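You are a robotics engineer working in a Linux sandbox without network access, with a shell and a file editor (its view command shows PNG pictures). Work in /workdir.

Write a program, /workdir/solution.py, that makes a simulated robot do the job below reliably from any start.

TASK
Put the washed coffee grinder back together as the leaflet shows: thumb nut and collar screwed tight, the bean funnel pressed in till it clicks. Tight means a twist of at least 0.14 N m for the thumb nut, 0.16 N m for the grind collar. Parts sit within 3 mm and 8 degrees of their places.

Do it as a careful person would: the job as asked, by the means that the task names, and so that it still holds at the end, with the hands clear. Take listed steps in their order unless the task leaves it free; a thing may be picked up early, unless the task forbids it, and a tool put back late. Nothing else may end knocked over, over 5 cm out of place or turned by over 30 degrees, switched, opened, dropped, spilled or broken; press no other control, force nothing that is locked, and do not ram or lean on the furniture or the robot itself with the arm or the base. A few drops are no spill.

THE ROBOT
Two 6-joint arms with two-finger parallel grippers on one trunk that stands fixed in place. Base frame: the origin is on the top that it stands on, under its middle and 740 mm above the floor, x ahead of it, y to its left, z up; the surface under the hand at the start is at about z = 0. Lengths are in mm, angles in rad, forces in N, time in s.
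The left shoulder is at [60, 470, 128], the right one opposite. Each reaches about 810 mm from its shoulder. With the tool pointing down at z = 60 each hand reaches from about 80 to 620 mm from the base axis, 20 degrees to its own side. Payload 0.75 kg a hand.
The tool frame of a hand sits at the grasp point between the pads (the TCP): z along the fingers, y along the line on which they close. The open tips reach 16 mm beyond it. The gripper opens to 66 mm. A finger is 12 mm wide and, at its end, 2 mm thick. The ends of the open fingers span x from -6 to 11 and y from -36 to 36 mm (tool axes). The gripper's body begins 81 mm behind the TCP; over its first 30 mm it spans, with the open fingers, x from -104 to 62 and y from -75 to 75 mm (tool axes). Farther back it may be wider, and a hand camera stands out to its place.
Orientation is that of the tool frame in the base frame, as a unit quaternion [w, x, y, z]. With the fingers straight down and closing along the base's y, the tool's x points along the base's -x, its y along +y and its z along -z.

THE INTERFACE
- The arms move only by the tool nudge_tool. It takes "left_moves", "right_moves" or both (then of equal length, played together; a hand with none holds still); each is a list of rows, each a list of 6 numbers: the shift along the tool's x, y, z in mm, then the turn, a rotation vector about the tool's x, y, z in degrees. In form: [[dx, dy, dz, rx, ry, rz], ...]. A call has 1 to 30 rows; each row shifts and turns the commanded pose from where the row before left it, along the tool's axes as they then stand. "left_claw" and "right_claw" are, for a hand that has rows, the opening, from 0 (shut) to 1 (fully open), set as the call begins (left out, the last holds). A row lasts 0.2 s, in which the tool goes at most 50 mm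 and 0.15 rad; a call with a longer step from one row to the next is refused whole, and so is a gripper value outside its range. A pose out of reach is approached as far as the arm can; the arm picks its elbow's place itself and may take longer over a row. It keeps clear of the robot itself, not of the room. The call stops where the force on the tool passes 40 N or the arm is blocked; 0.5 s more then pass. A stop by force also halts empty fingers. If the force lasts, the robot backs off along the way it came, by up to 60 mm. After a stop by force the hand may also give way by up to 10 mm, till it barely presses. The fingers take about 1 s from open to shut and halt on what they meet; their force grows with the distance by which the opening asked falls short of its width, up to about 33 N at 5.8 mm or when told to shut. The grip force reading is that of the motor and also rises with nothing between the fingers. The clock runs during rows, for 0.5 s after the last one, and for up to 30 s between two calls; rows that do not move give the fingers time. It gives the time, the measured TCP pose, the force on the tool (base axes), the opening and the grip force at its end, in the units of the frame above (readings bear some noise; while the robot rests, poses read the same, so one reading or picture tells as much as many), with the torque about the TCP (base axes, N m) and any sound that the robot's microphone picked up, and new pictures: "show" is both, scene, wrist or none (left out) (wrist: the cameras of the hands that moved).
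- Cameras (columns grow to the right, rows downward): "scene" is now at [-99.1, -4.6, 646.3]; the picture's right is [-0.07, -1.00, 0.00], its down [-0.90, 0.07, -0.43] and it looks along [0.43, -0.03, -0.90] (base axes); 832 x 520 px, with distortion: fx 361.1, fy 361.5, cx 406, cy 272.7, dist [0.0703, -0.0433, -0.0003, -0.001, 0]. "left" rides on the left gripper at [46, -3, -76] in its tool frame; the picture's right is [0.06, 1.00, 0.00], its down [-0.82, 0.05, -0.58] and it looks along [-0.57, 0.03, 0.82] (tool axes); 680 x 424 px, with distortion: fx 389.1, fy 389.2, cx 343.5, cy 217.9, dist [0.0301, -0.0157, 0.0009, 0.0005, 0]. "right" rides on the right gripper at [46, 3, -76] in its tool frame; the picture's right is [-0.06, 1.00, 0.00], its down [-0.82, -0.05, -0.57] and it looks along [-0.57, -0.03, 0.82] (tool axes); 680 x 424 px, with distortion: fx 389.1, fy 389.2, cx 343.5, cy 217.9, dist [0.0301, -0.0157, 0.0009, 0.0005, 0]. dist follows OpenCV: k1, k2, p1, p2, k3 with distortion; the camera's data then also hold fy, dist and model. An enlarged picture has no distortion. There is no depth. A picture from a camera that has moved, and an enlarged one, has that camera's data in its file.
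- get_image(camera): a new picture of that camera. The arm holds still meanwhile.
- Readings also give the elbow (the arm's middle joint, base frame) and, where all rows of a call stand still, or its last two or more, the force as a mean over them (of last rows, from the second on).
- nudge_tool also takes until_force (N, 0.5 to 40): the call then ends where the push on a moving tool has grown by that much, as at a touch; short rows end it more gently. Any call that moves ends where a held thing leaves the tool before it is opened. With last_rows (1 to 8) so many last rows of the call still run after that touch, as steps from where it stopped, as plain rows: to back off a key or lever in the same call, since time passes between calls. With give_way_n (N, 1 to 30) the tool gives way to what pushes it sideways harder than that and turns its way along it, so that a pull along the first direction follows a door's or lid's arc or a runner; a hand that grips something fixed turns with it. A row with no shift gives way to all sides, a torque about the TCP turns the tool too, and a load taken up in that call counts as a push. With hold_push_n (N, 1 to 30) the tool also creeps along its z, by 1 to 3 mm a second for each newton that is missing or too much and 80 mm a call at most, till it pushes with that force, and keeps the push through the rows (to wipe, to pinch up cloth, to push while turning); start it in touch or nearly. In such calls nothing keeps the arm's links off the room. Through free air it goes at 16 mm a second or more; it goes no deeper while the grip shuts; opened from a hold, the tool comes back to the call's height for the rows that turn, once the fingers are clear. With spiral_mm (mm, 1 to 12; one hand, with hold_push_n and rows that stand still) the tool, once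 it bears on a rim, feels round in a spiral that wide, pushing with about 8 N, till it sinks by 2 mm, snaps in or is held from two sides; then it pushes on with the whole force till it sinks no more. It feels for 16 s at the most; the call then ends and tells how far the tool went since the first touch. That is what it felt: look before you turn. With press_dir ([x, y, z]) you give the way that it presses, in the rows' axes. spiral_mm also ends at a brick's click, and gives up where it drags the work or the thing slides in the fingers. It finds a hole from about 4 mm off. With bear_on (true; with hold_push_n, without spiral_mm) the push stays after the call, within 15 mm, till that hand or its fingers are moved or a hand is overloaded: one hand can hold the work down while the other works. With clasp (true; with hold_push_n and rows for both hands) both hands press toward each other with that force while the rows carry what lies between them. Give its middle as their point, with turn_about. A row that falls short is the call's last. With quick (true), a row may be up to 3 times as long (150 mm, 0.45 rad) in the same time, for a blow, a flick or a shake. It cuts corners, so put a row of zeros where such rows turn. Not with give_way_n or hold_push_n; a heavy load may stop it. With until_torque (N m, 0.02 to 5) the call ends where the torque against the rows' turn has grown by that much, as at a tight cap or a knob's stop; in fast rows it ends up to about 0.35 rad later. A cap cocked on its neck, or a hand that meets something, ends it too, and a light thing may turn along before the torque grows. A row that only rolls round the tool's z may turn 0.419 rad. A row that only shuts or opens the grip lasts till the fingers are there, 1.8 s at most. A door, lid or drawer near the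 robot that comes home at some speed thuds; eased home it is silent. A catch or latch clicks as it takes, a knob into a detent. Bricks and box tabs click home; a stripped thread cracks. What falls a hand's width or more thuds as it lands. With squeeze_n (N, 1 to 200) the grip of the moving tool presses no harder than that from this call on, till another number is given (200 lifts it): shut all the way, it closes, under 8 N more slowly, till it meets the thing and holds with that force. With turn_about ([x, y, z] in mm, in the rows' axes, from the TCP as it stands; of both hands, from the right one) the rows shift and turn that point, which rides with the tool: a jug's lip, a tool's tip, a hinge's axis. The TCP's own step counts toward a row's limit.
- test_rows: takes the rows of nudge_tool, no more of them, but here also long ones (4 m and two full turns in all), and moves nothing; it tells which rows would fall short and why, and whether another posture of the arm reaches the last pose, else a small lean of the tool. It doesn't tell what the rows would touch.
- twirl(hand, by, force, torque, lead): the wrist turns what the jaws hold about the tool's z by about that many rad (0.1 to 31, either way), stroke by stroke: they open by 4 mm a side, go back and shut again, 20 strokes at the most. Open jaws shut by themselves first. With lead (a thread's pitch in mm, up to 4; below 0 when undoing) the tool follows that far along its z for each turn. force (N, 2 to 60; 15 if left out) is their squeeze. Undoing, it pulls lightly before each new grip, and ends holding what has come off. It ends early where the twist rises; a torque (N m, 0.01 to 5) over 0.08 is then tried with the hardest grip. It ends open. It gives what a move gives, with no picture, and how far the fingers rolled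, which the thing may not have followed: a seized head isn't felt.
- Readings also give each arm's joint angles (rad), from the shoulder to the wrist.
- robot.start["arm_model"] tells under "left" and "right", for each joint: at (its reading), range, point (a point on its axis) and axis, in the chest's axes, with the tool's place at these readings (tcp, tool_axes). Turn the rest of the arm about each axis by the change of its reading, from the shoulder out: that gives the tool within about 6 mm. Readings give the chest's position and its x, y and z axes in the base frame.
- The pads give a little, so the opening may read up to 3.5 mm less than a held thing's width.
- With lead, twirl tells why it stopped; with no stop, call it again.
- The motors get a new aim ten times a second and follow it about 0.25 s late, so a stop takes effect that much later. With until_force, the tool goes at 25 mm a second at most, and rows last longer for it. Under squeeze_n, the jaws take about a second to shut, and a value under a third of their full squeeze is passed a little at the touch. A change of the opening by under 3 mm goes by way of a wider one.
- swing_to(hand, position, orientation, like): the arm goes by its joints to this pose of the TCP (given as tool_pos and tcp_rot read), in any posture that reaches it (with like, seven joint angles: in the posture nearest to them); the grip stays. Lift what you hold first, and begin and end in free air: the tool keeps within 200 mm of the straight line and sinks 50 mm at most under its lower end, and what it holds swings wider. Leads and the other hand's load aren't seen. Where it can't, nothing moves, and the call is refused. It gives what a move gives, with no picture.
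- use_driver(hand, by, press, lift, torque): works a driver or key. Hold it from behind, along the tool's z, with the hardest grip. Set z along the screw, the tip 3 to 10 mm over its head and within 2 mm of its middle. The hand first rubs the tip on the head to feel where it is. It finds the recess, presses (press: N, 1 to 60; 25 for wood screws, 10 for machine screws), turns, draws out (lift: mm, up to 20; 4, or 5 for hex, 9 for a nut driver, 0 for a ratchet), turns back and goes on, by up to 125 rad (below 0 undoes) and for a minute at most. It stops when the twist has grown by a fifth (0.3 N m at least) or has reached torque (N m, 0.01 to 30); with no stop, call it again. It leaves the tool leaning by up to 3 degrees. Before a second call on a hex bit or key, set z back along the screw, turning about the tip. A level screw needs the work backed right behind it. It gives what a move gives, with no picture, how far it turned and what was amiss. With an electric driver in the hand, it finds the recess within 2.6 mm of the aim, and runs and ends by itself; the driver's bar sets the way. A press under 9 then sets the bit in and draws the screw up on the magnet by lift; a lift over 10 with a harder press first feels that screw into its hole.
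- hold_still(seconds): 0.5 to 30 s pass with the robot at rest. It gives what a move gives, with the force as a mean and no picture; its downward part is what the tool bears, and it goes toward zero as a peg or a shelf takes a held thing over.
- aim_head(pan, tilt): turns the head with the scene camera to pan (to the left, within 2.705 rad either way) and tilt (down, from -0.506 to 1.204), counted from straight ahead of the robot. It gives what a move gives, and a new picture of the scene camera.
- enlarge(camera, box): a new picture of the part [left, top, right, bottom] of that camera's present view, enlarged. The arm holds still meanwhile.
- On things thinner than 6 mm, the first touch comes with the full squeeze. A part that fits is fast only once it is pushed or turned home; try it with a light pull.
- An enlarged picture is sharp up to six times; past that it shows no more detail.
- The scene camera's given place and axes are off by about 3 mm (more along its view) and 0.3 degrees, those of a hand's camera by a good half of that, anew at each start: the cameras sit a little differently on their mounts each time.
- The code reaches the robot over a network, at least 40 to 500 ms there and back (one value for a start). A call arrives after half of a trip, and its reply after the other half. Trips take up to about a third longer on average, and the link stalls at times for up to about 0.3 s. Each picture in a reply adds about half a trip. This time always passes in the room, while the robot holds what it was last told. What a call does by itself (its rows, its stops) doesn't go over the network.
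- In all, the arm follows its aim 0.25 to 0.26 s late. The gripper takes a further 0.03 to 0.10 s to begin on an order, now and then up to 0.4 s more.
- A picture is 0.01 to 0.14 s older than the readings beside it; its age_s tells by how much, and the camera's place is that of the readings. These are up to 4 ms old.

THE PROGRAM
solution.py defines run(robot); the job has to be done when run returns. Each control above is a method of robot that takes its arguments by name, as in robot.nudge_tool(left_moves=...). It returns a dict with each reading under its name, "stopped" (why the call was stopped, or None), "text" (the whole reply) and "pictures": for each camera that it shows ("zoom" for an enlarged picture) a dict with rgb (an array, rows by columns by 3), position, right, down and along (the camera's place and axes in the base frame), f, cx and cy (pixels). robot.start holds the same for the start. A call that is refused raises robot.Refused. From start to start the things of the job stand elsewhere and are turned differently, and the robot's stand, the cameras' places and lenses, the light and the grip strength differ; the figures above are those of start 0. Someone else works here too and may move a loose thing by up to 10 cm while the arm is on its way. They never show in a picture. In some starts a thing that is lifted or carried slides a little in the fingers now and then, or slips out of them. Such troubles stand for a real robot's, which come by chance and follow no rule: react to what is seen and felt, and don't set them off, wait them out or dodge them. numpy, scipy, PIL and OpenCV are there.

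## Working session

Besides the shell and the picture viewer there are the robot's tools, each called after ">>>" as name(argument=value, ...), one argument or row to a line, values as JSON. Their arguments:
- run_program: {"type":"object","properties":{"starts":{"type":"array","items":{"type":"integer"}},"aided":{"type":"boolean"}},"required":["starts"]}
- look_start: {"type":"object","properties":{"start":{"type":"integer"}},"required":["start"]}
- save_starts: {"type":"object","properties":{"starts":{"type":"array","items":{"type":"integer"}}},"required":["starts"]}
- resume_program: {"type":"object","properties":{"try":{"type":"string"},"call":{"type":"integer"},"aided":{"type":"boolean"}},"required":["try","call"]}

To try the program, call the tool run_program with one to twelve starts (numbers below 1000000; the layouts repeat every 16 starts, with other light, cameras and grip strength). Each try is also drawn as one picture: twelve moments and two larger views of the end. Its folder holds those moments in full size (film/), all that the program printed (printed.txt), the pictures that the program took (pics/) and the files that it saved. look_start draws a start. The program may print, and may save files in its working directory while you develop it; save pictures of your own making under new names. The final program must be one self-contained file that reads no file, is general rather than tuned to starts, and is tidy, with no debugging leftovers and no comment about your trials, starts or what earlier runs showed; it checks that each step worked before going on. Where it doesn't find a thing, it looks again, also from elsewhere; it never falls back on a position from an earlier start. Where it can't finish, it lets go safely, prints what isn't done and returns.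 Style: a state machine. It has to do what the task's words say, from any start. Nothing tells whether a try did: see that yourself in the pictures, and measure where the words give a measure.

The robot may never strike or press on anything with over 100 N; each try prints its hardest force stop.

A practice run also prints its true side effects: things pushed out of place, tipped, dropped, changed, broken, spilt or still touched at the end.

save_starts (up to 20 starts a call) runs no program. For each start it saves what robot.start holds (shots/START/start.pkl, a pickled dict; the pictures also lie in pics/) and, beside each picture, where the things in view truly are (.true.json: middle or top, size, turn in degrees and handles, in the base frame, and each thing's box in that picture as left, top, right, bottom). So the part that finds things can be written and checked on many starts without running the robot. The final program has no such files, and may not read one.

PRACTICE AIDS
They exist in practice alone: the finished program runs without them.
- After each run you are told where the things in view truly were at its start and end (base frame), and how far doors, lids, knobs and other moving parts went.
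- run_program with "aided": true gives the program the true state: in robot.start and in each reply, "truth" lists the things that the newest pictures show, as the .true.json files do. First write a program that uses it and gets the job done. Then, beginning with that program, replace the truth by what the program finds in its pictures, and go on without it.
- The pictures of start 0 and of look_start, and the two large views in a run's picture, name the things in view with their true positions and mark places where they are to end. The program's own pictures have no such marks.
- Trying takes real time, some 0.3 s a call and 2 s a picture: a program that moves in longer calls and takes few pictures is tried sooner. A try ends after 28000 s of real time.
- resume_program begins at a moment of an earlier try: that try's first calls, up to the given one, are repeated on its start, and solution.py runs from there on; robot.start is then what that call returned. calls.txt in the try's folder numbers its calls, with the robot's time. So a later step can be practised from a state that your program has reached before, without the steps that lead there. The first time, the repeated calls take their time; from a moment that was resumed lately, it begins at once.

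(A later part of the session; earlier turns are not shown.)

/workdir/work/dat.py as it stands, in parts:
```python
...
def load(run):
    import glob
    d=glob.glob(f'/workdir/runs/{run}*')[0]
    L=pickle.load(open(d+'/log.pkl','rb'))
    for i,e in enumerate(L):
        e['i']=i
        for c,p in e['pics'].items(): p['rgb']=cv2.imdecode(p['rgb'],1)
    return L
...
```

```bash
cd /workdir; cat src/c_fit.py src/d_models.py
```

```text
# ---------------------------------------------------------------- fitting shapes to pictures

class View:
    """A picture, with the camera's pose in whatever frame the fit is made in."""

    def __init__(self, picture):
        self.rgb = np.asarray(picture["rgb"])
        self.height, self.width = self.rgb.shape[:2]
        self.tone = np.sqrt(self.rgb.astype(np.float32) + 4) * 16
        self.focal = np.array([picture["f"], picture.get("fy", picture["f"])], float)
        self.centre = np.array([picture["cx"], picture["cy"]], float)
        self.dist = np.asarray(picture.get("dist", np.zeros(5)), float)
        u, _, vt = np.linalg.svd(np.c_[picture["right"], picture["down"], picture["along"]])
        self.pose = pose(u @ vt, picture["position"])
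        self.blockers = []
        self._slopes = {}

    def pixels(self, local):
        """Pixels of points in the camera's frame; those out of its field land far outside."""
        flat = local[..., :2] / np.maximum(local[..., 2:], 1e-3)
        x, y = flat[..., 0], flat[..., 1]
        r2 = np.minimum(x * x + y * y, 2.2)
        k1, k2, p1, p2, k3 = self.dist
        scale = 1 + r2 * (k1 + r2 * (k2 + r2 * k3))
        bent = np.stack([x * scale + 2 * p1 * x * y + p2 * (r2 + 2 * x * x),
                         y * scale + 2 * p2 * x * y + p1 * (r2 + 2 * y * y)], -1)
        return bent * self.focal + self.centre

    def project(self, points):
        return self.pixels(apply(inv(self.pose), points))

    def rays(self, pixels):
        flat = cv2.undistortPoints(((pixels - self.centre) / self.focal).reshape(-1, 1, 2),
                                   np.eye(3), self.dist).reshape(-1, 2)
        return np.c_[flat, np.ones(len(flat))] @ self.pose[:3, :3].T

    def on_level(self, pixels, z):
        rays = self.rays(np.asarray(pixels, float))
        return self.pose[:3, 3] + rays * ((z - self.pose[2, 3]) / rays[:, 2])[:, None]

    def inside(self, pixels, margin=3):
        return ((pixels >= margin) & (pixels < (self.width - margin, self.height - margin))).all(-1)

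    def sees(self, points):
        free = self.inside(self.project(points))
        for shape in self.blockers:
            free[free] = ~shape.hides(points[free], self.pose[:3, 3])
        return free

    def slopes(self, blur):
        """Edge strength (0 to 1) across each of eight directions, for edges up to `blur` off."""
        if blur not in self._slopes:
            fine = cv2.GaussianBlur(self.tone, (0, 0), 1.1)
            sharp = fine - 0.8 * cv2.GaussianBlur(self.tone, (0, 0), 4)
            gx, gy = (cv2.Sobel(sharp, cv2.CV_32F, *d, scale=1 / 8) for d in ((1, 0), (0, 1)))
            xx, xy, yy = (cv2.GaussianBlur((a * b).mean(2), (0, 0), 0.7)
                          for a, b in ((gx, gx), (gx, gy), (gy, gy)))
            floor = max(0.5, 6 * float(np.median(xx + yy)))
            maps = []
            for a in np.arange(8) * PI / 8:
                c, s = np.cos(a), np.sin(a)
                across = c * c * xx + 2 * c * s * xy + s * s * yy
                strength = np.maximum(3 * across - 2 * (xx + yy), 0) / (xx + yy + floor)
                strength = strength.astype(np.float32)
                if blur > 1:
                    strength = cv2.dilate(strength, cv2.getStructuringElement(
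                        cv2.MORPH_ELLIPSE, (2 * (blur // 2) + 1,) * 2))
                maps.append(cv2.GaussianBlur(strength, (0, 0), 0.4 * blur + 0.2))
            self._slopes[blur] = np.array(maps)
        return self._slopes[blur]


def visible_edges(view, shape, at, gap=7.0, most=700):
    """Edge points of a shape at a pose that a view can see, about `gap` pixels apart."""
    local = inv(view.pose) @ at
    eye = inv(local)[:3, 3]
    rough = apply(local, shape.edges(eye, 12.0)[:, :3])
    rough = rough[view.inside(view.pixels(rough), -60)]
    if not len(rough):
        return stack([])
    edges = shape.edges(eye, max(0.6, gap * np.percentile(rough[:, 2], 30) / view.focal[0]))
    edges = edges[view.sees(apply(at, edges[:, :3]))]
    edges = edges[~shape.hides(edges[:, :3], eye)]
    edges = edges[np.abs((unit(eye - edges[:, :3]) * edges[:, 3:]).sum(1)) < 0.97]
    return edges[np.linspace(0, len(edges) - 1, min(most, len(edges))).astype(int)]


def drawn(view, edges, at):
    """Pixels and picture normals of edge points."""
    local = inv(view.pose) @ at
    pixels = view.pixels(apply(local, edges[:, :3]))
    tangent = unit(view.pixels(apply(local, edges[:, :3] + 0.1 * edges[:, 3:])) - pixels)
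    return pixels, np.c_[-tangent[:, 1], tangent[:, 0]]


def direction_bins(normals):
    return np.round(np.arctan2(normals[..., 1], normals[..., 0]) * 8 / PI).astype(int) % 8


def nearest_edges(view, pixels, normals, reach):
    """Offset along each normal to the most likely picture edge, and that edge's weight."""
    pace = max(0.5, reach / 12)
    steps = np.arange(-np.ceil(reach / pace) - 8, np.ceil(reach / pace) + 9) * pace
    tangents = np.c_[normals[:, 1], -normals[:, 0]]
    profile = 0
    for side in (-2.4, -1.2, 0, 1.2, 2.4):
        grid = ((pixels + side * tangents)[:, None] + steps[:, None] * normals[:, None])
        profile = profile + cv2.remap(view.tone, grid.astype(np.float32), None, cv2.INTER_LINEAR,
                                      borderMode=cv2.BORDER_REPLICATE) / 5
    smooth = cv2.GaussianBlur(profile, (9, 1), max(0.7, 0.6 / pace))
    slope = norm(smooth[:, 2:] - smooth[:, :-2], axis=2) / (2 * min(pace, 1.0))
    left, middle, right = slope[:, 6:-8], slope[:, 7:-7], slope[:, 8:-6]
    rise = np.maximum(middle - np.minimum(slope[:, 1:-13], slope[:, 13:-1]), 0)
    strength = np.where((middle >= left) & (middle > right), rise ** 2 / (rise ** 2 + 6.0), 0)
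    steps = steps[8:-8]
    liking = strength * middle ** 0.25 * np.exp(-(steps / (0.8 * reach)) ** 2)
    pick = np.arange(len(pixels)), liking.argmax(1)
    bend = np.minimum(left[pick] - 2 * middle[pick] + right[pick], -1e-6)
    fraction = np.clip(0.5 * (left[pick] - right[pick]) / bend, -0.5, 0.5)
    return steps[pick[1]] + fraction * pace, strength[pick]


def pixel_jacobian(view, edges, at, normals):
    """How far each edge point moves along its normal with a twist in the shape's frame."""
    local = inv(view.pose) @ at
    p = apply(local, edges[:, :3])
    pull = np.c_[normals, -(normals * p[:, :2]).sum(1) / p[:, 2]] * (view.focal[0] / p[:, 2:])
    pull = pull @ local[:3, :3]
    return np.hstack([pull, np.cross(edges[:, :3], pull)])


class Fit:
    """A fitted pose, its covariance, and the share of the shape's edges found there."""

    def __init__(self, at, cov, support, count, surprise):
        self.pose, self.cov, self.support = at, cov, support
        self.count, self.surprise = count, surprise


def refine(views, shape, guess, cov, start=None, reaches=(8, 5, 3, 2, 1.5)):
    """Pulls a shape onto the edges in the views, starting near `guess` with covariance `cov`."""
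    at = guess if start is None else start
    prior = inv(cov)
    info, found, count, samples = prior, 0.0, 0, []
    for stage, reach in enumerate(reaches):
        if stage in (0, 2):
            samples = [(v, e) for v in views if len(e := visible_edges(v, shape, at))]
        if not samples:
            return Fit(guess, cov, 0.0, 0, 0.0)
        jac, offset, strength = [], [], []
        for view, edges in samples:
            pixels, normals = drawn(view, edges, at)
            d, s = nearest_edges(view, pixels, normals, reach)
            jac.append(pixel_jacobian(view, edges, at, normals))
            offset.append(d)
            strength.append(s)
        jac, offset, strength = np.vstack(jac), np.concatenate(offset), np.concatenate(strength)
        away, step = to_twist(inv(guess) @ at), np.zeros(6)
        for scale in reach * np.array([1.0, 0.6, 0.4, 0.3, 0.3]):
            weight = strength / (1 + ((offset - jac @ step) / scale) ** 2) ** 2
            weight = weight / (2.0 + 0.5 * reach ** 2)
            info = prior + jac.T @ (jac * weight[:, None])
            step = np.linalg.solve(info, jac.T @ (weight * offset) - prior @ away)
        at = at @ from_twist(step)
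        found = (strength * np.exp(-((offset - jac @ step) / 1.3) ** 2)).sum()
        count = len(offset)
    away = to_twist(inv(guess) @ at)
    return Fit(at, inv(info), found / count, count, float(away @ prior @ away))


def search(views, shape, guess, cov, tries=3, turns=(0,)):
    """Like refine, but first looks over all the places in the first view that `cov` allows."""
    view, starts = views[0], []
    for turn in turns:
        at = guess @ rot_z(turn)
        edges = visible_edges(view, shape, at, most=200)
        if len(edges) < 8:
            continue
        pixels, normals = drawn(view, edges, at)
        slide = np.array([pixel_jacobian(view, edges, at, np.tile(axis, (len(edges), 1))).mean(0)
                          for axis in np.eye(2)])
        scatter = slide @ cov @ slide.T + np.eye(2)
        reach = np.minimum(3 * np.sqrt(np.diag(scatter)), 260)
        pace = int(np.clip(reach.max() / 20, 2, 6))
        grid = np.stack(np.meshgrid(*[np.arange(-(r // pace), r // pace + 1) * pace
                                      for r in reach.astype(int)]), -1)
        spots = np.round(pixels).astype(np.int32) + grid[:, :, None].astype(np.int32)
        x, y = spots[..., 0], spots[..., 1]
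        score = view.slopes(pace + 1)[direction_bins(normals), y.clip(0, view.height - 1),
                                      x.clip(0, view.width - 1)]
        score = np.where(view.inside(spots, 0), score, 0.15).mean(-1)
        score = (score - 0.004 * ((grid @ inv(scatter)) * grid).sum(-1)).astype(np.float32)
        peaks = np.argwhere(score >= cv2.dilate(score, np.ones((3, 3))))
        for i, j in sorted(peaks, key=lambda p: -score[tuple(p)])[:tries]:
            twist = cov @ slide.T @ inv(scatter) @ grid[i, j]
            starts.append((score[i, j], at, at @ from_twist(twist)))
    starts.sort(key=lambda s: -s[0])
    fits = [refine(views, shape, at, cov, start) for score, at, start in starts[:tries]
            if score > 0.7 * starts[0][0]]
    fits.append(refine(views, shape, guess, cov))
    return max(fits, key=lambda f: f.support * min(1.0, f.count / 40) - 0.002 * f.surprise)


# ---------------------------------------------------------------- the grinder and its parts
# The grinder's frame lies on the table under its middle, x toward its back.  A part's
# frame lies in the middle of its underside.

SHAFT_X, CUP_X, FRONT_X = 35.1, -63.2, -15.0
COLUMN_TOP, HOLDER_TOP, NOTCH_FLOOR, STUD_TOP = 155.0, 177.0, 168.0, 198.0


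def around(shape, count):
    return [(shape, rot_z(2 * PI * k / count)) for k in range(count)]


def holder_rim(radius, z):
    """One half of the sixteen-sided rim of the burr holder, from notch to notch."""
    corner, last = radius / np.cos(PI / 16), 3 * PI / 8
    end = np.array([5.7, (radius - 5.7 * np.cos(last)) / np.sin(last), z])
    corners = [(corner * np.cos(a), corner * np.sin(a), z) for a in (np.arange(6) - 2.5) * PI / 8]
    return [end * (1, -1, 1), *corners, end]


def make_holder():
    outer = holder_rim(24.55, HOLDER_TOP)
    notches = [[p, (p[0], p[1], NOTCH_FLOOR)] for p in (outer[0], outer[-1])]
    rim = Lines(outer, holder_rim(23.25, HOLDER_TOP), holder_rim(22.45, 175.95), *notches)
    wall = box((22.5, 24.5), (-4.7, 4.7), (NOTCH_FLOOR, 176.2), drawn=False)
    well = Lathe([(22.5, COLUMN_TOP), (22.5, NOTCH_FLOOR), (24.5, NOTCH_FLOOR), (24.5, COLUMN_TOP)])
    shaft = Lines(*[[(x, y, COLUMN_TOP), (x, y, 183)] for x, y, _ in square(3.93, 0)[:4]])
    return Group(*around(rim, 2), *[w for k, w in enumerate(around(wall, 16)) if k % 8 != 4],
                 Cover(well), shaft, box((-4, 4), (-4, 4), (COLUMN_TOP, 185), drawn=False),
                 Lathe([(2.95, 186, 0), (2.95, 196.3, 0), (1.95, STUD_TOP), (0, STUD_TOP)]))


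def make_body():
    rails = [box((-23.4, FRONT_X), (-22.5, 22.5), (95.7, 99.3))]
    for side in (-1, 1):
        rails += [box((-23.4, -20.8), (13.55 * side, 22.5 * side), (99.3, 129.6)),
                  box((-20.8, FRONT_X), (19.1 * side, 22.5 * side), (99.3, 129.6))]
    outlet = [(-15.3, y, 128.7 + 9.15 * z / 8.15) for y, z, _ in square(8.15, 0)]
    label = [(47.5 + 36 * x, -60.4, 59.7 + 19.8 * z) for x, z, _ in square(1, 0)]
    cup_ring = Lathe([(31.95, 14, 0), (31.95, 25.3), (36.2, 25.3), (36.2, 14, 0)], outline=False)
    return Group(box((-115, 115), (-70, 70), (1, 14), 3),
                 box((FRONT_X, 110.15), (-60.1, 60.1), (15, COLUMN_TOP), 8.67),
                 (cup_ring, shift(CUP_X, 0, 0)), (make_holder(), shift(SHAFT_X, 0, 0)),
                 Lines(outlet, label), *rails)


def make_wheel():
    spoke = Lines(*[[(10, y, 9), (18.5, y, 9)] for y in (-0.9, 0.9)])
    return Group(Lathe([(21.05, 0), (21.05, 9), (19.4, 9), (19.4, 0, 0)]),
                 Lathe([(9, 0, 0), (9, 9), (0, 9)], outline=False), Lines(square(4.27, 9)),
                 *around(spoke, 8))


def make_chute():
    def slab(outline):
        return Block(*[[(x, y, z) for y, z in outline] for x in (-11.9, 11.9)], 1.7)

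    return Group(box((-18, 18), (23.5, 27), (0, 44)),
                 slab([(23.5, 15.8), (23.5, 40.4), (-13, 35), (-27, 25.9), (-27, 13), (-7.4, 13)]),
                 slab([(-27, 0), (-7.4, 0), (-7.4, 15), (-27, 15)]))


def make_fingers(gap):
    """The edges of the fingers that the hand's camera sees."""
    paths = []
    for side in (-1, 1):
        low, high, outer, low_root, high_root, outer_root = [
            (x, side * (gap / 2 + y), z) for x, y, z in (
                (-1.3, -0.1, 15.5), (8.6, -0.1, 15.5), (8.6, 1.5, 15.5),
                (-15.3, 3.6, -25), (16.2, 4.3, -25), (16.7, 19.2, -25))]
        paths += [[low_root, low, high, outer, outer_root], [high, high_root]]
    return Lines(*paths)


def finger_cover(gap):
    """What the fingers hide, with a rim to spare."""
    def finger(side):
        y = gap / 2
        return Block([(x, side * (y + d), 16.5) for x, d in ((-2, -0.8), (9.6, -0.8), (9.6, 2), (-2, 2))],
                     [(x, side * (y + d), -62) for x, d in ((-30, 6), (25, 6), (25, 38), (-30, 38))],
                     drawn=False)

    return Group(finger(-1), finger(1))


BODY = make_body()
SHAPES = {
    "cup": Lathe([(29, 0), (29, 62), (27.9, 62), (27.9, 3), (0, 3)]),
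    "chute": make_chute(),
    "wheel": make_wheel(),
    "cone": Group(Lathe([(14.4, 0), (14.1, 8.9, 0), (10, 22), (0, 22)]), Lines(square(4.33, 22))),
    "nut": Lathe([(12.2, 0), (12.8, 12, 0), (12.2, 14), (3.15, 14), (3.15, 0, 0)]),
    "ring": Group(Lathe([(21.9, 0), (21.9, 23), (16.5, 23), (16.4, 0)]),
                  *around(box((21, 24.85), (-4.45, 4.45), (0.5, 7.9)), 2)),
    "collar": Lathe([(29.4, 0), (29.4, 54), (26.7, 54), (26.7, 34.6, 0), (17.9, 34.6), (17.9, 24.5),
                     (25, 24.5, 0), (25, 0, 0)]),
    "seal": Lathe([(25.1, 0), (25.1, 9), (17.9, 9), (17.9, 0), (25.1, 0)]),
    "funnel": Group(Lathe([(25, 0), (25, 16, 0), (34, 16), (34, 28), (55.2, 52), (55.2, 80)], False),
                    Lathe([(52.6, 80), (52.6, 52, 0), (31, 28, 0), (31, 20), (21, 20), (21, 0)],
                          False, False)),
    "guard": Group(Lathe([(29.8, 0), (29.8, 5), (25.4, 5), (25.4, 0)]),
                   Lathe([(16, 0), (16, 5), (7, 5, 0), (7, 53.5), (0, 55)])),
    "lid": Lathe([(52, 0), (52, 7.9, 0), (56.7, 7.9), (56.7, 11.6), (10.5, 11.6, 0), (10.5, 30.5),
                  (0, 31)]),
}
```

```bash
cd /workdir; cat work/base.py work/vis.py work/dat.py work/mont.py
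```

```text
import numpy as np, cv2, pickle
from scipy.spatial.transform import Rotation as Rot
np.set_printoptions(precision=2,suppress=True,linewidth=200)
def q2R(q): return Rot.from_quat([q[1],q[2],q[3],q[0]]).as_matrix()
def Rz(a): c,s=np.cos(a),np.sin(a); return np.array([[c,-s,0],[s,c,0],[0,0,1.]])
def Ry(a): c,s=np.cos(a),np.sin(a); return np.array([[c,0,s],[0,1.,0],[-s,0,c]])
def Rx(a): c,s=np.cos(a),np.sin(a); return np.array([[1.,0,0],[0,c,-s],[0,s,c]])
def TT(R,p):
    T=np.eye(4);T[:3,:3]=R;T[:3,3]=p;return T
def down(yaw,lean=0.):
    return Rz(yaw)@Ry(-lean)@np.diag([-1.,1,-1])
SH={'left':np.array([60,470,128.]),'right':np.array([60,-470,128.])}
SG={'left':-1.,'right':1.}
LO=np.array([-3.054,-1.815,0.035,-3.054,-1.833,-3.054]);HI=np.array([3.054,1.222,3.107,3.054,2.199,3.054])
LINK2TOOL=np.array([[0,0,1.],[0,1,0],[-1,0,0]])
UP=np.hypot(59.55,300);BEND=np.arctan2(59.55,300)
def fk(h,q):
    s=SG[h];A=Rz(s*q[0]);e=np.pi/2-q[1]-q[2]
    el=SH[h]+A@np.array([UP*np.sin(q[1]+BEND),0,UP*np.cos(q[1]+BEND)])
    F=A@Ry(-e);w=el+300*F[:,0]
    R=F@Rx(s*q[3])@Ry(q[4])@Rx(s*q[5])@LINK2TOOL
    return TT(R,w+199.7*R[:,2])
def ik(h,T):
    s=SG[h];w=T[:3,3]-199.7*T[:3,2]-SH[h]
    a=np.arctan2(w[1],w[0]);d=np.linalg.norm(w)
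    c=(d*d-UP*UP-9e4)/(600*UP)
    if abs(c)>1: return None
    b=np.arccos(c);up=np.arctan2(w[2],np.hypot(w[0],w[1]))+np.arctan2(300*np.sin(b),UP+300*c)
    M=(Rz(a)@Ry(b-up)).T@T[:3,:3]@LINK2TOOL.T
    q5=np.arccos(np.clip(M[0,0],-1,1));q4=np.arctan2(M[1,0],-M[2,0]);q6=np.arctan2(M[0,1],M[0,2])
    return np.array([s*a,np.pi/2-up-BEND,b+BEND,s*q4,q5,s*q6])
def ok(h,T,m=0.05):
    q=ik(h,T)
    return q is not None and (q>LO+m).all() and (q<HI-m).all() and q[2]>0.4 and q[4]>0.25
def joints(r,h): return np.delete(np.array(r[h+'_joint angles']),2)
def row(T0,T1):
    D=np.linalg.inv(T0)@T1
    return [float(v) for v in np.r_[D[:3,3],np.degrees(Rot.from_matrix(D[:3,:3]).as_rotvec())]]
def line(T0,T1,step=40,ang=0.13):
    rv=Rot.from_matrix(T0[:3,:3].T@T1[:3,:3]).as_rotvec();d=T1[:3,3]-T0[:3,3]
    n=int(max(1,np.ceil(np.linalg.norm(d)/step),np.ceil(np.linalg.norm(rv)/ang)))
    return [TT(T0[:3,:3]@Rot.from_rotvec(rv*i/n).as_matrix(),T0[:3,3]+d*i/n) for i in range(1,n+1)]
def arc(h,T0,T1):
    q0,q1=ik(h,T0),ik(h,T1)
    for n in range(1,200):
        P=[fk(h,q0+(q1-q0)*i/n) for i in range(n+1)]
        rr=np.array([row(a,b) for a,b in zip(P,P[1:])])
        if np.linalg.norm(rr[:,:3],axis=1).max()<42 and np.linalg.norm(rr[:,3:],axis=1).max()<8: return P[1:]
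def tcp(r,h): return TT(q2R(r[h+'_tcp_rot']),r[h+'_tool_pos'])
def proj(pic,P):
    d=np.array(P,float)-pic['position']
    return np.array([pic['cx']+pic['f']*(d@pic['right'])/(d@pic['along']),pic['cy']+pic['f']*(d@pic['down'])/(d@pic['along'])])
def az(h,p): return np.arctan2(p[1]-SH[h][1],p[0]-SH[h][0])
class X:
    def __init__(s,robot):
        s.robot=robot;s.r=robot.start;s.cmd={h:tcp(s.r,h) for h in SH};s.log=[];s.tag=''
        s.truth={t['name']:t for t in s.r.get('truth',[])}
    def call(s,name,**k):
        r=getattr(s.robot,name)(**k)
        for t in r.get('truth',[]): s.truth[t['name']]=t
        if 'left_tool_pos' in r: s.r=r
        pics={c:{a:(b if a!='rgb' else cv2.imencode('.jpg',b,[1,97])[1]) for a,b in p.items()} for c,p in r.get('pictures',{}).items()}
        s.log.append(dict(name=name,k=k,r={a:b for a,b in r.items() if a not in('pictures','text')},state={a:b for a,b in s.r.items() if a not in('pictures','text','arm_model')},cmd={h:s.cmd[h].copy() for h in SH},pics=pics,tag=s.tag))
        return r
    def play(s,h,P,tail=0,**k):
        P=[s.cmd[h]]+P+[P[-1]]*tail
        rr=[row(a,b) for a,b in zip(P,P[1:])]
        s.cmd[h]=P[-1].copy()
        while rr:
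            kk=dict(k)
            if len(rr)>30: kk.pop('show',None)
            r=s.call('nudge_tool',**{h+'_moves':rr[:30]},**kk);rr=rr[30:]
            short=[v for a,v in r.items() if 'out of reach' in a]
            if r['stopped'] or short:
                print('STOP',r['stopped'],short);s.cmd[h]=tcp(r,h);break
        return r
    def go(s,h,T,step=40,**k): return s.play(h,line(s.cmd[h],T,step),**k)
    def jgo(s,h,T,**k): return s.play(h,arc(h,s.cmd[h],T),**k)
    def err(s,h):
        M=tcp(s.r,h);C=s.cmd[h]
        return M[:3,3]-C[:3,3],np.degrees(Rot.from_matrix(M[:3,:3]@C[:3,:3].T).as_rotvec())
    def zoom(s,cam,c,w):
        W,H=(832,520) if cam=='scene' else (680,424)
        h=w*H/W
        c=[np.clip(c[0],w,W-w),np.clip(c[1],h,H-h)]
        return s.call('enlarge',camera=cam,box=[int(c[0]-w),int(c[1]-h),int(c[0]+w),int(c[1]+h)])
    def save(s): pickle.dump(s.log,open('log.pkl','wb'))
import sys,glob
sys.path.insert(0,'/workdir/work')
from dat import *
_src=''.join(open(f).read() for f in sorted(glob.glob('/workdir/src/[a-z]_*.py')))
exec(compile(_src,'src','exec'))
np.set_printoptions(precision=2,suppress=True,linewidth=200)
def overlay(view,items,scale=1,gap=7,txt=None):
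    im=np.ascontiguousarray(view.rgb[:,:,::-1])
    im=(255*(im/255.)**0.65).astype(np.uint8)
    if scale!=1: im=cv2.resize(im,None,fx=scale,fy=scale,interpolation=cv2.INTER_CUBIC)
    for k,(shape,at) in enumerate(items):
        e=visible_edges(view,shape,at,gap=gap,most=3000)
        if not len(e): continue
        px,_=drawn(view,e,at)
        for p in (px+0.5)*scale-0.5: cv2.circle(im,(int(p[0]*16),int(p[1]*16)),16,[(0,0,255),(255,0,0),(255,0,255),(0,255,255)][k%4],-1,cv2.LINE_AA,4)
    if txt: cv2.putText(im,txt,(5,22),0,.7,(0,255,255),2)
    return im
def tw(T):
    v=to_twist(T);return np.r_[v[:3],v[3:]/DEG]
def truth_pose(t): return shift(t['centre'][0],t['centre'][1],t['foot_top_z'][0])@rot_z(t['yaw']*DEG)
import pickle,cv2,numpy as np,sys
sys.path.insert(0,'/workdir/work')
from mont import mont
def load(run):
    import glob
    d=glob.glob(f'/workdir/runs/{run}*')[0]
    L=pickle.load(open(d+'/log.pkl','rb'))
    for i,e in enumerate(L):
        e['i']=i
        for c,p in e['pics'].items(): p['rgb']=cv2.imdecode(p['rgb'],1)
    return L
def bgr(p): return np.ascontiguousarray(p['rgb'][:,:,::-1])
import sys,cv2,numpy as np
def mont(files,cols,out,scale=1.0):
    ims=[cv2.imread(f) if isinstance(f,str) else f for f in files]
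    h=max(i.shape[0] for i in ims); w=max(i.shape[1] for i in ims)
    rows=(len(ims)+cols-1)//cols
    M=np.zeros((rows*h,cols*w,3),np.uint8)
    for k,i in enumerate(ims):
        M[(k//cols)*h:(k//cols)*h+i.shape[0],(k%cols)*w:(k%cols)*w+i.shape[1]]=i
    if scale!=1: M=cv2.resize(M,None,fx=scale,fy=scale,interpolation=cv2.INTER_AREA if scale<1 else cv2.INTER_CUBIC)
    cv2.imwrite(out,M)
if __name__=='__main__':
    mont(sys.argv[4:],int(sys.argv[2]),sys.argv[1],float(sys.argv[3]))
```

View /workdir/start0/pics/000_scene.png

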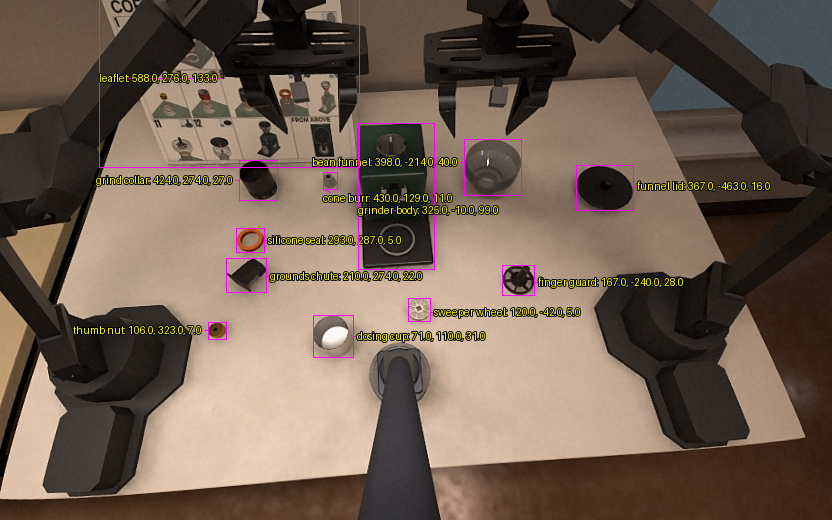

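```bash
cd /workdir; cat work/e2.py; ls runs/004_start11 runs/004_start11/pics | head -80; cat shots/0/pics/000_scene.true.json | head -60; python -c "
import pickle
s=pickle.load(open('shots/0/start.pkl','rb'))
print(s.keys()); print(s['arm_model']); print({k:v for k,v in s['pictures']['left'].items() if k!='rgb'})"
```

```text
def run(robot):
    x=X(robot)
    r=x.call('get_image',camera='scene')
    b=np.array(x.truth['grinder body']['centre'])
    for h in SH: x.jgo(h,TT(down(-0.2*SG[h]),[260,-520*SG[h],300]))
    x.tag='scene'
    r=x.call('aim_head',pan=0.,tilt=0.95)
    pic=r['pictures']['scene']
    x.zoom('scene',proj(pic,b+[0,0,0]),140)
    x.zoom('scene',proj(pic,b+[40,0,80]),69)
    x.zoom('scene',proj(pic,b+[-20,0,10]),69)
    x.zoom('scene',proj(pic,b+[-60,0,-90]),69)
    for n,t in list(x.truth.items()):
        if n not in('leaflet','grinder body'):
            x.tag=n;x.zoom('scene',proj(pic,t['centre']),69)
    def view(h,P,yaw,lean,dist,w=(150,),lift=None):
        R=down(yaw,lean)
        al=R@np.array([-0.57,0.0,0.82])
        cam=np.array(P,float)-al*dist
        p=cam-R@np.array([46,0,-76.])
        T=TT(R,p)
        if not ok(h,T): print('no',x.tag,yaw,lean);return
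        if lift:
            U=T.copy();U[2,3]=lift
            if not ok(h,U): print('no lift',x.tag);return
            x.jgo(h,U)
        r=x.jgo(h,T,show='wrist',tail=3)
        print(x.tag,len(x.log),p,'err',*x.err(h))
        for ww in w: x.zoom(h,(343,195),ww)
        if lift: x.jgo(h,U)
    s=b+[40,0,0];s[2]=178
    x.tag='body'
    for h in SH:
        a=az(h,s)
        x.jgo(h,TT(down(a,0.3),[s[0]-50,s[1]-50*SG[h],320]))
        view(h,s,a,0,170,(130,))
        view(h,s,a,0.35,200,(130,))
        view(h,s,a,0.7,230,(130,))
        view(h,s,a*0.3,0.1,200,(130,))
        view(h,s,a*1.5,0.3,220,(130,))
        f=b+[-20,0,10]
        view(h,f,a*0.2,0.0,260,(130,))
        view(h,f,a,0.1,280,(130,))
        view(h,f,a*1.4,0.4,300,(130,))
        x.jgo(h,TT(down(a,0.3),[s[0]-100,s[1]-200*SG[h],300]))
        for n,t in list(x.truth.items()):
            c=np.array(t['centre'])
            if n in('leaflet','grinder body') or (c[1]-b[1])*SG[h]>0: continue
            x.tag=n
            a=az(h,c)
            big=t['size'][0]>100
            view(h,c,a,0.,220,(110+60*big,),260)
            view(h,c,a,0.55,300,(80+60*big,),260)
        x.tag='body'
        x.jgo(h,TT(down(-0.2*SG[h]),[260,-520*SG[h],300]))
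    x.save()
runs/004_start11:
calls.txt
film
film.png
log.pkl
pics
printed.txt
solution.py

runs/004_start11/pics:
000_left.json
000_left.png
000_right.json
000_right.png
000_scene.json
000_scene.png
001_scene.json
001_scene.png
004_scene.json
004_scene.png
005_zoom.json
005_zoom.png
006_zoom.json
006_zoom.png
007_zoom.json
007_zoom.png
008_zoom.json
008_zoom.png
009_zoom.json
009_zoom.png
010_zoom.json
010_zoom.png
011_zoom.json
011_zoom.png
012_zoom.json
012_zoom.png
013_zoom.json
013_zoom.png
014_zoom.json
014_zoom.png
015_zoom.json
015_zoom.png
016_zoom.json
016_zoom.png
017_zoom.json
017_zoom.png
018_zoom.json
018_zoom.png
019_zoom.json
019_zoom.png
022_left.json
022_left.png
023_zoom.json
023_zoom.png
024_left.json
024_left.png
025_zoom.json
025_zoom.png
026_left.json
026_left.png
028_zoom.json
028_zoom.png
029_left.json
029_left.png
030_zoom.json
030_zoom.png
031_left.json
031_left.png
033_zoom.json
033_zoom.png
036_left.json
036_left.png
038_zoom.json
038_zoom.png
041_left.json
041_left.png
043_zoom.json
043_zoom.png
046_left.json
046_left.png
{"time_s": 0.0, "things": [{"name": "dosing cup", "centre": [71.0, 110.0, 31.0], "size": [58.0, 58.0, 62.0], "yaw": 31.0, "tilt": 0, "foot_top_z": [0.0, 62.0], "box": [313, 315, 353, 357]}, {"name": "grounds chute", "centre": [210.0, 274.0, 22.0], "size": [36.0, 54.0, 44.0], "yaw": 54.0, "tilt": 0, "foot_top_z": [0.0, 44.0], "box": [226, 258, 266, 292]}, {"name": "sweeper wheel", "centre": [120.0, -42.0, 5.0], "size": [42.0, 42.0, 9.0], "yaw": -66.0, "tilt": 0, "foot_top_z": [0.0, 9.0], "box": [408, 298, 430, 321]}, {"name": "cone burr", "centre": [430.0, 129.0, 11.0], "size": [29.0, 29.0, 22.0], "yaw": -90.0, "tilt": 0, "foot_top_z": [0.0, 22.0], "box": [323, 172, 337, 189]}, {"name": "ring burr", "centre": [529.0, -30.0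, 12.0], "size": [50.0, 44.0, 23.0], "yaw": -173.0, "tilt": 0, "foot_top_z": [0.0, 23.0]}, {"name": "silicone seal", "centre": [293.0, 287.0, 5.0], "size": [50.0, 50.0, 9.0], "yaw": 9.0, "tilt": 0, "foot_top_z": [0.0, 9.0], "box": [236, 228, 264, 252]}, {"name": "finger guard", "centre": [167.0, -240.0, 28.0], "size": [60.0, 60.0, 55.0], "yaw": 32.0, "tilt": 0, "foot_top_z": [0.0, 55.0], "box": [502, 265, 534, 295]}, {"name": "funnel lid", "centre": [367.0, -463.0, 16.0], "size": [114.0, 114.0, 31.0], "yaw": -5.0, "tilt": 0, "foot_top_z": [0.0, 31.0], "box": [576, 165, 633, 210]}, {"name": "thumb nut", "centre": [106.0, 323.0, 7.0], "size": [25.0, 25.0, 14.0], "yaw": 71.0, "tilt": 0, "foot_top_z": [0.0, 14.0], "box": [208, 322, 226, 339]}, {"name": "grind collar", "centre": [424.0, 274.0, 27.0], "size": [59.0, 59.0, 54.0], "yaw": 142.0, "tilt": 0, "foot_top_z": [0.0, 54.0], "box": [239, 160, 277, 200]}, {"name": "bean funnel", "centre": [398.0, -214.0, 40.0], "size": [111.0, 111.0, 80.0], "yaw": 129.0, "tilt": 0, "foot_top_z": [0.0, 80.0], "box": [464, 139, 521, 195]}, {"name": "grinder body", "centre": [325.0, -10.0, 99.0], "size": [140.0, 230.0, 198.0], "yaw": -90.0, "tilt": 0, "foot_top_z": [0.0, 198.0], "box": [358, 123, 434, 269]}, {"name": "leaflet", "centre": [588.0, 276.0, 133.0], "size": [420.0, 193.0, 265.0], "yaw": -92.0, "tilt": 0, "foot_top_z": [0.0, 265.0], "box": [99, -11, 359, 167]}]}dict_keys(['stopped', 'text', 'time', 'left_tool_pos', 'left_tcp_rot', 'left_ft_force', 'left_moment', 'left_finger_gap', 'left_gripper_force', 'left_joint angles', 'left_elbow', 'right_tool_pos', 'right_tcp_rot', 'right_ft_force', 'right_moment', 'right_finger_gap', 'right_gripper_force', 'right_joint angles', 'right_elbow', 'chest position', 'chest axes', 'head pan, tilt',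 'pictures', 'arm_model'])
{'left': {'at': [1.05837, 0.39218, 0.0, 0.7456, 0.00052, 2.02127, 1.05226], 'range': [[-3.05433, 3.05433], [-1.81514, 1.22173], [0.0, 0.0], [0.03491, 3.10669], [-3.05433, 3.05433], [-1.8326, 2.19911], [-3.05433, 3.05433]], 'point': [[60.0, 470.0, -48.0], [60.0, 470.0, 0.0], [60.0, 470.0, 0.0], [143.2, 322.1, 254.5], [232.2, 163.9, 338.4], [276.7, 84.8, 380.4], [275.7, 86.3, 275.7]], 'axis': [[0.0, 0.0, -1.0], [0.8716, 0.4902, 0.0], [0.0, 0.0, 0.0], [0.8716, 0.4902, 0.0], [-0.445, 0.7911, -0.4197], [0.8717, 0.49, -0.0005], [0.009, -0.0149, 0.9998]], 'slides': [False, False, False, False, False, False, False], 'tcp': [274.9, 87.8, 180.7], 'tool_axes': [[-1.0, 0.0056, 0.0083], [0.0057, 0.9999, 0.0149], [-0.0082, 0.0149, -0.9999]]}, 'right': {'at': [1.04371, 0.18378, 0.0, 1.05819, 0.00262, 1.9148, 1.03777], 'range': [[-3.05433, 3.05433], [-1.81514, 1.22173], [0.0, 0.0], [0.03491, 3.10669], [-3.05433, 3.05433], [-1.8326, 2.19911], [-3.05433, 3.05433]], 'point': [[60.0, -470.0, -48.0], [60.0, -470.0, 0.0], [60.0, -470.0, 0.0], [117.0, -372.0, 284.1], [212.2, -208.4, 348.7], [259.8, -126.6, 381.0], [258.8, -127.9, 276.3]], 'axis': [[0.0, 0.0, 1.0], [-0.8643, 0.503, 0.0], [0.0, 0.0, 0.0], [-0.8643, 0.503, 0.0], [0.476, 0.818, 0.323], [-0.8647, 0.5022, 0.0025], [-0.0097, -0.0118, -0.9999]], 'slides': [False, False, False, False, False, False, False], 'tcp': [258.0, -129.0, 181.3], 'tool_axes': [[-0.9999, -0.006, 0.009], [-0.0061, 0.9999, -0.0118], [-0.0089, -0.0118, -0.9999]]}}
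{'position': array([230.5,  84.8, 385.4]), 'right': array([-0.054 ,  0.9984,  0.0144]), 'down': array([0.8213, 0.0362, 0.5693]), 'along': array([ 0.5679,  0.0426, -0.822 ]), 'f': 389.1, 'cx': 343.5, 'cy': 217.9, 'fy': 389.2, 'dist': array([ 0.0301, -0.0157,  0.0009,  0.0005,  0.    ]), 'model': 'radial', 'age_s': 0.049}
```

```bash
cd /workdir; cat runs/002_start0/calls.txt | head -40; ls pics | head; cat work/fitparts.py; python -c "
import sys; sys.path.insert(0,'work')
from dat import *
L=load('004_start11')
for e in L:
    if e['pics']: print(e['i'],e['name'],e['tag'],list(e['pics']),end=' | ')
"
```

```text
1 2.6 s nudge_tool
2 5.2 s nudge_tool
3 6.7 s aim_head
4 6.9 s enlarge
5 7.1 s enlarge
6 7.3 s enlarge
7 7.5 s enlarge
8 7.8 s enlarge
9 9.2 s aim_head
10 9.4 s enlarge
11 9.6 s enlarge
12 9.8 s enlarge
13 10.1 s enlarge
14 10.3 s enlarge
15 10.5 s enlarge
16 10.7 s enlarge
17 10.9 s enlarge
18 11.1 s enlarge
19 11.3 s enlarge
20 11.6 s enlarge
21 11.8 s enlarge
22 12.0 s enlarge
23 12.2 s enlarge
from ba import *
import json
def rot_copies(shape,n,a0=0): return [(shape,rot_z(a0+2*PI*k/n)) for k in range(n)]
M={}
M['dosing cup']=(lambda P:Lathe([(P['r'],0),(P['r'],62),(P['ri'],62),(P['ri'],P['f']),(0,P['f'])]),dict(r=29,ri=27.8,f=2))
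M['sweeper wheel']=(lambda P:Group(Lathe([(P['r'],0),(P['r'],9),(P['ri'],9),(P['ri'],0,0)]),Lathe([(P['hub'],0,0),(P['hub'],9),(0,9)],outline=False),Lines(square(P['sq'],9)),
   *rot_copies(Lines([(P['hub']+1,P['sp'],9),(P['ri']-1,P['sp'],9)],[(P['hub']+1,-P['sp'],9),(P['ri']-1,-P['sp'],9)]),8)),dict(r=21,ri=19.3,hub=9,sq=4.4,sp=.8))
M['cone burr']=(lambda P:Group(Lathe([(P['r0'],0),(P['r1'],P['z1'],0),(P['r2'],22),(0,22)]),Lines(square(P['sq'],22))),dict(r0=14,r1=13,z1=8,r2=9.5,sq=4.4))
M['thumb nut']=(lambda P:Lathe([(P['r'],0),(P['r1'],12,0),(P['rt'],14),(P['ri'],14),(P['ri'],0,0)]),dict(r=12,r1=12.3,rt=12,ri=3.1))
M['ring burr']=(lambda P:Group(Lathe([(P['r'],0),(P['r'],23),(P['ri'],23),(P['rb'],0)]),*rot_copies(box((21,P['lx']),(-P['lw'],P['lw']),(P['l0'],P['l1'])),2)),dict(r=22,ri=16,rb=15,lx=25,lw=4,l0=0,l1=8))
M['grind collar']=(lambda P:Lathe([(P['r0'],0),(P['r0'],P['z0'],0),(P['r1'],P['z0']+2,0),(P['r1'],50,0),(P['rt'],54),(P['ri'],54),(P['ri'],P['lz'],0),(P['lr'],P['lz']),(P['lr'],P['lb']),(25,P['lb'],0),(25,0,0)]),dict(r0=29,z0=14,r1=29.3,rt=29,ri=25.5,lz=36,lr=19,lb=24))
M['silicone seal']=(lambda P:Lathe([(P['r'],0),(P['r'],9),(P['ri'],9),(P['ri'],0)]),dict(r=25,ri=17.5))
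M['finger guard']=(lambda P:Group(Lathe([(P['r'],0),(P['r'],P['h']),(P['ri'],P['h']),(P['ri'],0)]),Lathe([(P['hub'],0),(P['hub'],P['h']),(P['s'],P['h'],0),(P['s'],P['t']),(0,55)])),dict(r=30,ri=25.3,h=4,hub=15.5,s=6.5,t=54))
M['funnel lid']=(lambda P:Lathe([(P['r0'],0),(P['r0'],P['z0'],0),(P['r'],P['z0']),(P['r'],P['z1']),(P['s'],P['z1'],0),(P['s'],P['t']),(0,31)]),dict(r0=52,z0=7,r=57,z1=11,s=10,t=30))
M['bean funnel']=(lambda P:Lathe([(P['n'],0),(P['n'],P['z1'],0),(P['fl'],P['z1']),(P['fl'],P['z2']),(P['r'],P['z3']),(P['r'],80),(P['ri'],80),(P['ri'],P['z4'],0),(P['fi'],P['z5']),(P['ni'],P['z5']),(P['ni'],0)],solid=False),dict(n=23,z1=14,fl=33,z2=24,r=55.5,z3=52,ri=53,z4=52,fi=31,z5=20,ni=20))
def chute(P):
    w=P['w']
    def ext(poly): return Block([(-w,y,z) for y,z in poly],[(w,y,z) for y,z in poly],P['rr'])
    return Group(box((-18,18),(P['p'],27),(0,44)),
       ext([(P['p'],P['a0']),(P['p'],P['a1']),(P['y2'],P['a2']),(-27,P['a3']),(-27,P['a4']),(P['y3'],P['a4'])]),ext([(-27,0),(P['y3'],0),(P['y3'],P['a4']+2),(-27,P['a4']+2)]))
M['grounds chute']=(chute,dict(w=11,p=23,a0=16,a1=40,y2=-12,a2=36,a3=25,a4=12,y3=-8,rr=1))
def groups(n):
    G=[]
    L=load('004_start11');t=[t for t in L[0]['r']['truth'] if t['name']==n][0];B=truth_pose(t)
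    for e in L:
        if e['tag']==n and e['name']=='enlarge' and e['k']['camera']=='scene':
            v=View(e['pics']['zoom']);G.append(dict(views=[v],guess=B,cov=spread(2,0.3,inv(B)@v.pose)+spread(.5,[.01,.01,1])))
    for g in hand_groups(L,[n]):
        c=pose(None,(3,3,-4))@from_twist([0,0,0,2*DEG,-.5*DEG,0]) if g['hand']=='left' else pose(None,(2,-3,-1))
        g['views']=g['views'][1:]
        B2=g['tcp']@inv(c)@inv(g['tcp'])@B
        g.update(guess=B2,cov=spread(4,1.2,inv(B)@g['tcp']));G.append(g)
    return G
if __name__=='__main__':
    ims=[]
    for n in M:
        if sys.argv[1:] and not any(a in n for a in sys.argv[1:]): continue
        make,P=M[n];G=groups(n)
        for g in G:
            f=search(g['views'],make(P),g['guess'],g['cov'],tries=4);g['pose']=f.pose
        print(n,end=': ')
        P=bundle(make,P,list(P),G,reaches=(10,8,6,5,4,3,2,2,1.5),psig=2)
        for g in G[:3]:
            im=overlay(g['views'][0],[(make(P),g['pose'])]);c=g['views'][0].project(apply(g['pose'],[0,0,15]))
            x=int(np.clip(c[0]-230,0,im.shape[1]-460));y=int(np.clip(c[1]-210,0,im.shape[0]-420));ims.append(im[y:y+420,x:x+460])
    mont(ims,4 if len(ims)<17 else 6,'work/m1.png',1 if len(ims)<17 else .72)
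0 get_image  ['scene'] | 3 aim_head scene ['scene'] | 4 enlarge scene ['zoom'] | 5 enlarge scene ['zoom'] | 6 enlarge scene ['zoom'] | 7 enlarge scene ['zoom'] | 8 enlarge dosing cup ['zoom'] | 9 enlarge grounds chute ['zoom'] | 10 enlarge sweeper wheel ['zoom'] | 11 enlarge cone burr ['zoom'] | 12 enlarge ring burr ['zoom'] | 13 enlarge silicone seal ['zoom'] | 14 enlarge finger guard ['zoom'] | 15 enlarge funnel lid ['zoom'] | 16 enlarge thumb nut ['zoom'] | 17 enlarge grind collar ['zoom'] | 18 enlarge bean funnel ['zoom'] | 20 nudge_tool body ['left'] | 21 enlarge body ['zoom'] | 22 nudge_tool body ['left'] | 23 enlarge body ['zoom'] | 24 nudge_tool body ['left'] | 25 enlarge body ['zoom'] | 26 nudge_tool body ['left'] | 27 enlarge body ['zoom'] | 28 nudge_tool body ['left'] | 29 enlarge body ['zoom'] | 32 nudge_tool grounds chute ['left'] | 33 enlarge grounds chute ['zoom'] | 36 nudge_tool grounds chute ['left'] | 37 enlarge grounds chute ['zoom'] | 40 nudge_tool sweeper wheel ['left'] | 41 enlarge sweeper wheel ['zoom'] | 44 nudge_tool sweeper wheel ['left'] | 45 enlarge sweeper wheel ['zoom'] | 48 nudge_tool cone burr ['left'] | 49 enlarge cone burr ['zoom'] | 52 nudge_tool ring burr ['left'] | 53 enlarge ring burr ['zoom'] | 56 nudge_tool ring burr ['left'] | 57 enlarge ring burr ['zoom'] | 60 nudge_tool silicone seal ['left'] | 61 enlarge silicone seal ['zoom'] | 64 nudge_tool silicone seal ['left'] | 65 enlarge silicone seal ['zoom'] | 68 nudge_tool thumb nut ['left'] | 69 enlarge thumb nut ['zoom'] | 72 nudge_tool thumb nut ['left'] | 73 enlarge thumb nut ['zoom'] | 76 nudge_tool grind collar ['left'] | 77 enlarge grind collar ['zoom'] | 80 nudge_tool grind collar ['left'] | 81 enlarge grind collar ['zoom'] | 85 nudge_tool body ['right'] | 86 enlarge body ['zoom']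 | 87 nudge_tool body ['right'] | 88 enlarge body ['zoom'] | 89 nudge_tool body ['right'] | 90 enlarge body ['zoom'] | 91 nudge_tool body ['right'] | 92 enlarge body ['zoom'] | 93 nudge_tool body ['right'] | 94 enlarge body ['zoom'] | 95 nudge_tool body ['right'] | 96 enlarge body ['zoom'] | 97 nudge_tool body ['right'] | 98 enlarge body ['zoom'] | 99 nudge_tool body ['right'] | 100 enlarge body ['zoom'] | 103 nudge_tool dosing cup ['right'] | 104 enlarge dosing cup ['zoom'] | 107 nudge_tool finger guard ['right'] | 108 enlarge finger guard ['zoom'] | 111 nudge_tool funnel lid ['right'] | 112 enlarge funnel lid ['zoom'] | 115 nudge_tool funnel lid ['right'] | 116 enlarge funnel lid ['zoom'] | 119 nudge_tool bean funnel ['right'] | 120 enlarge bean funnel ['zoom'] | 123 nudge_tool bean funnel ['right'] | 124 enlarge bean funnel ['zoom'] | 
```

```bash
cd /workdir; ls runs/002_start0/pics | grep png | tr '\n' ' '; python work/mont.py work/m1.png 2 1 runs/002_start0/pics/00[4-7]_zoom.png
```

```text
000_left.png 000_right.png 000_scene.png 004_scene.png 005_zoom.png 006_zoom.png 007_zoom.png 008_zoom.png 009_zoom.png 010_scene.png 011_zoom.png 012_zoom.png 013_zoom.png 014_zoom.png 015_zoom.png 016_zoom.png 017_zoom.png 018_zoom.png 019_zoom.png 020_zoom.png 021_zoom.png 022_zoom.png 023_zoom.png 024_zoom.png 
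```

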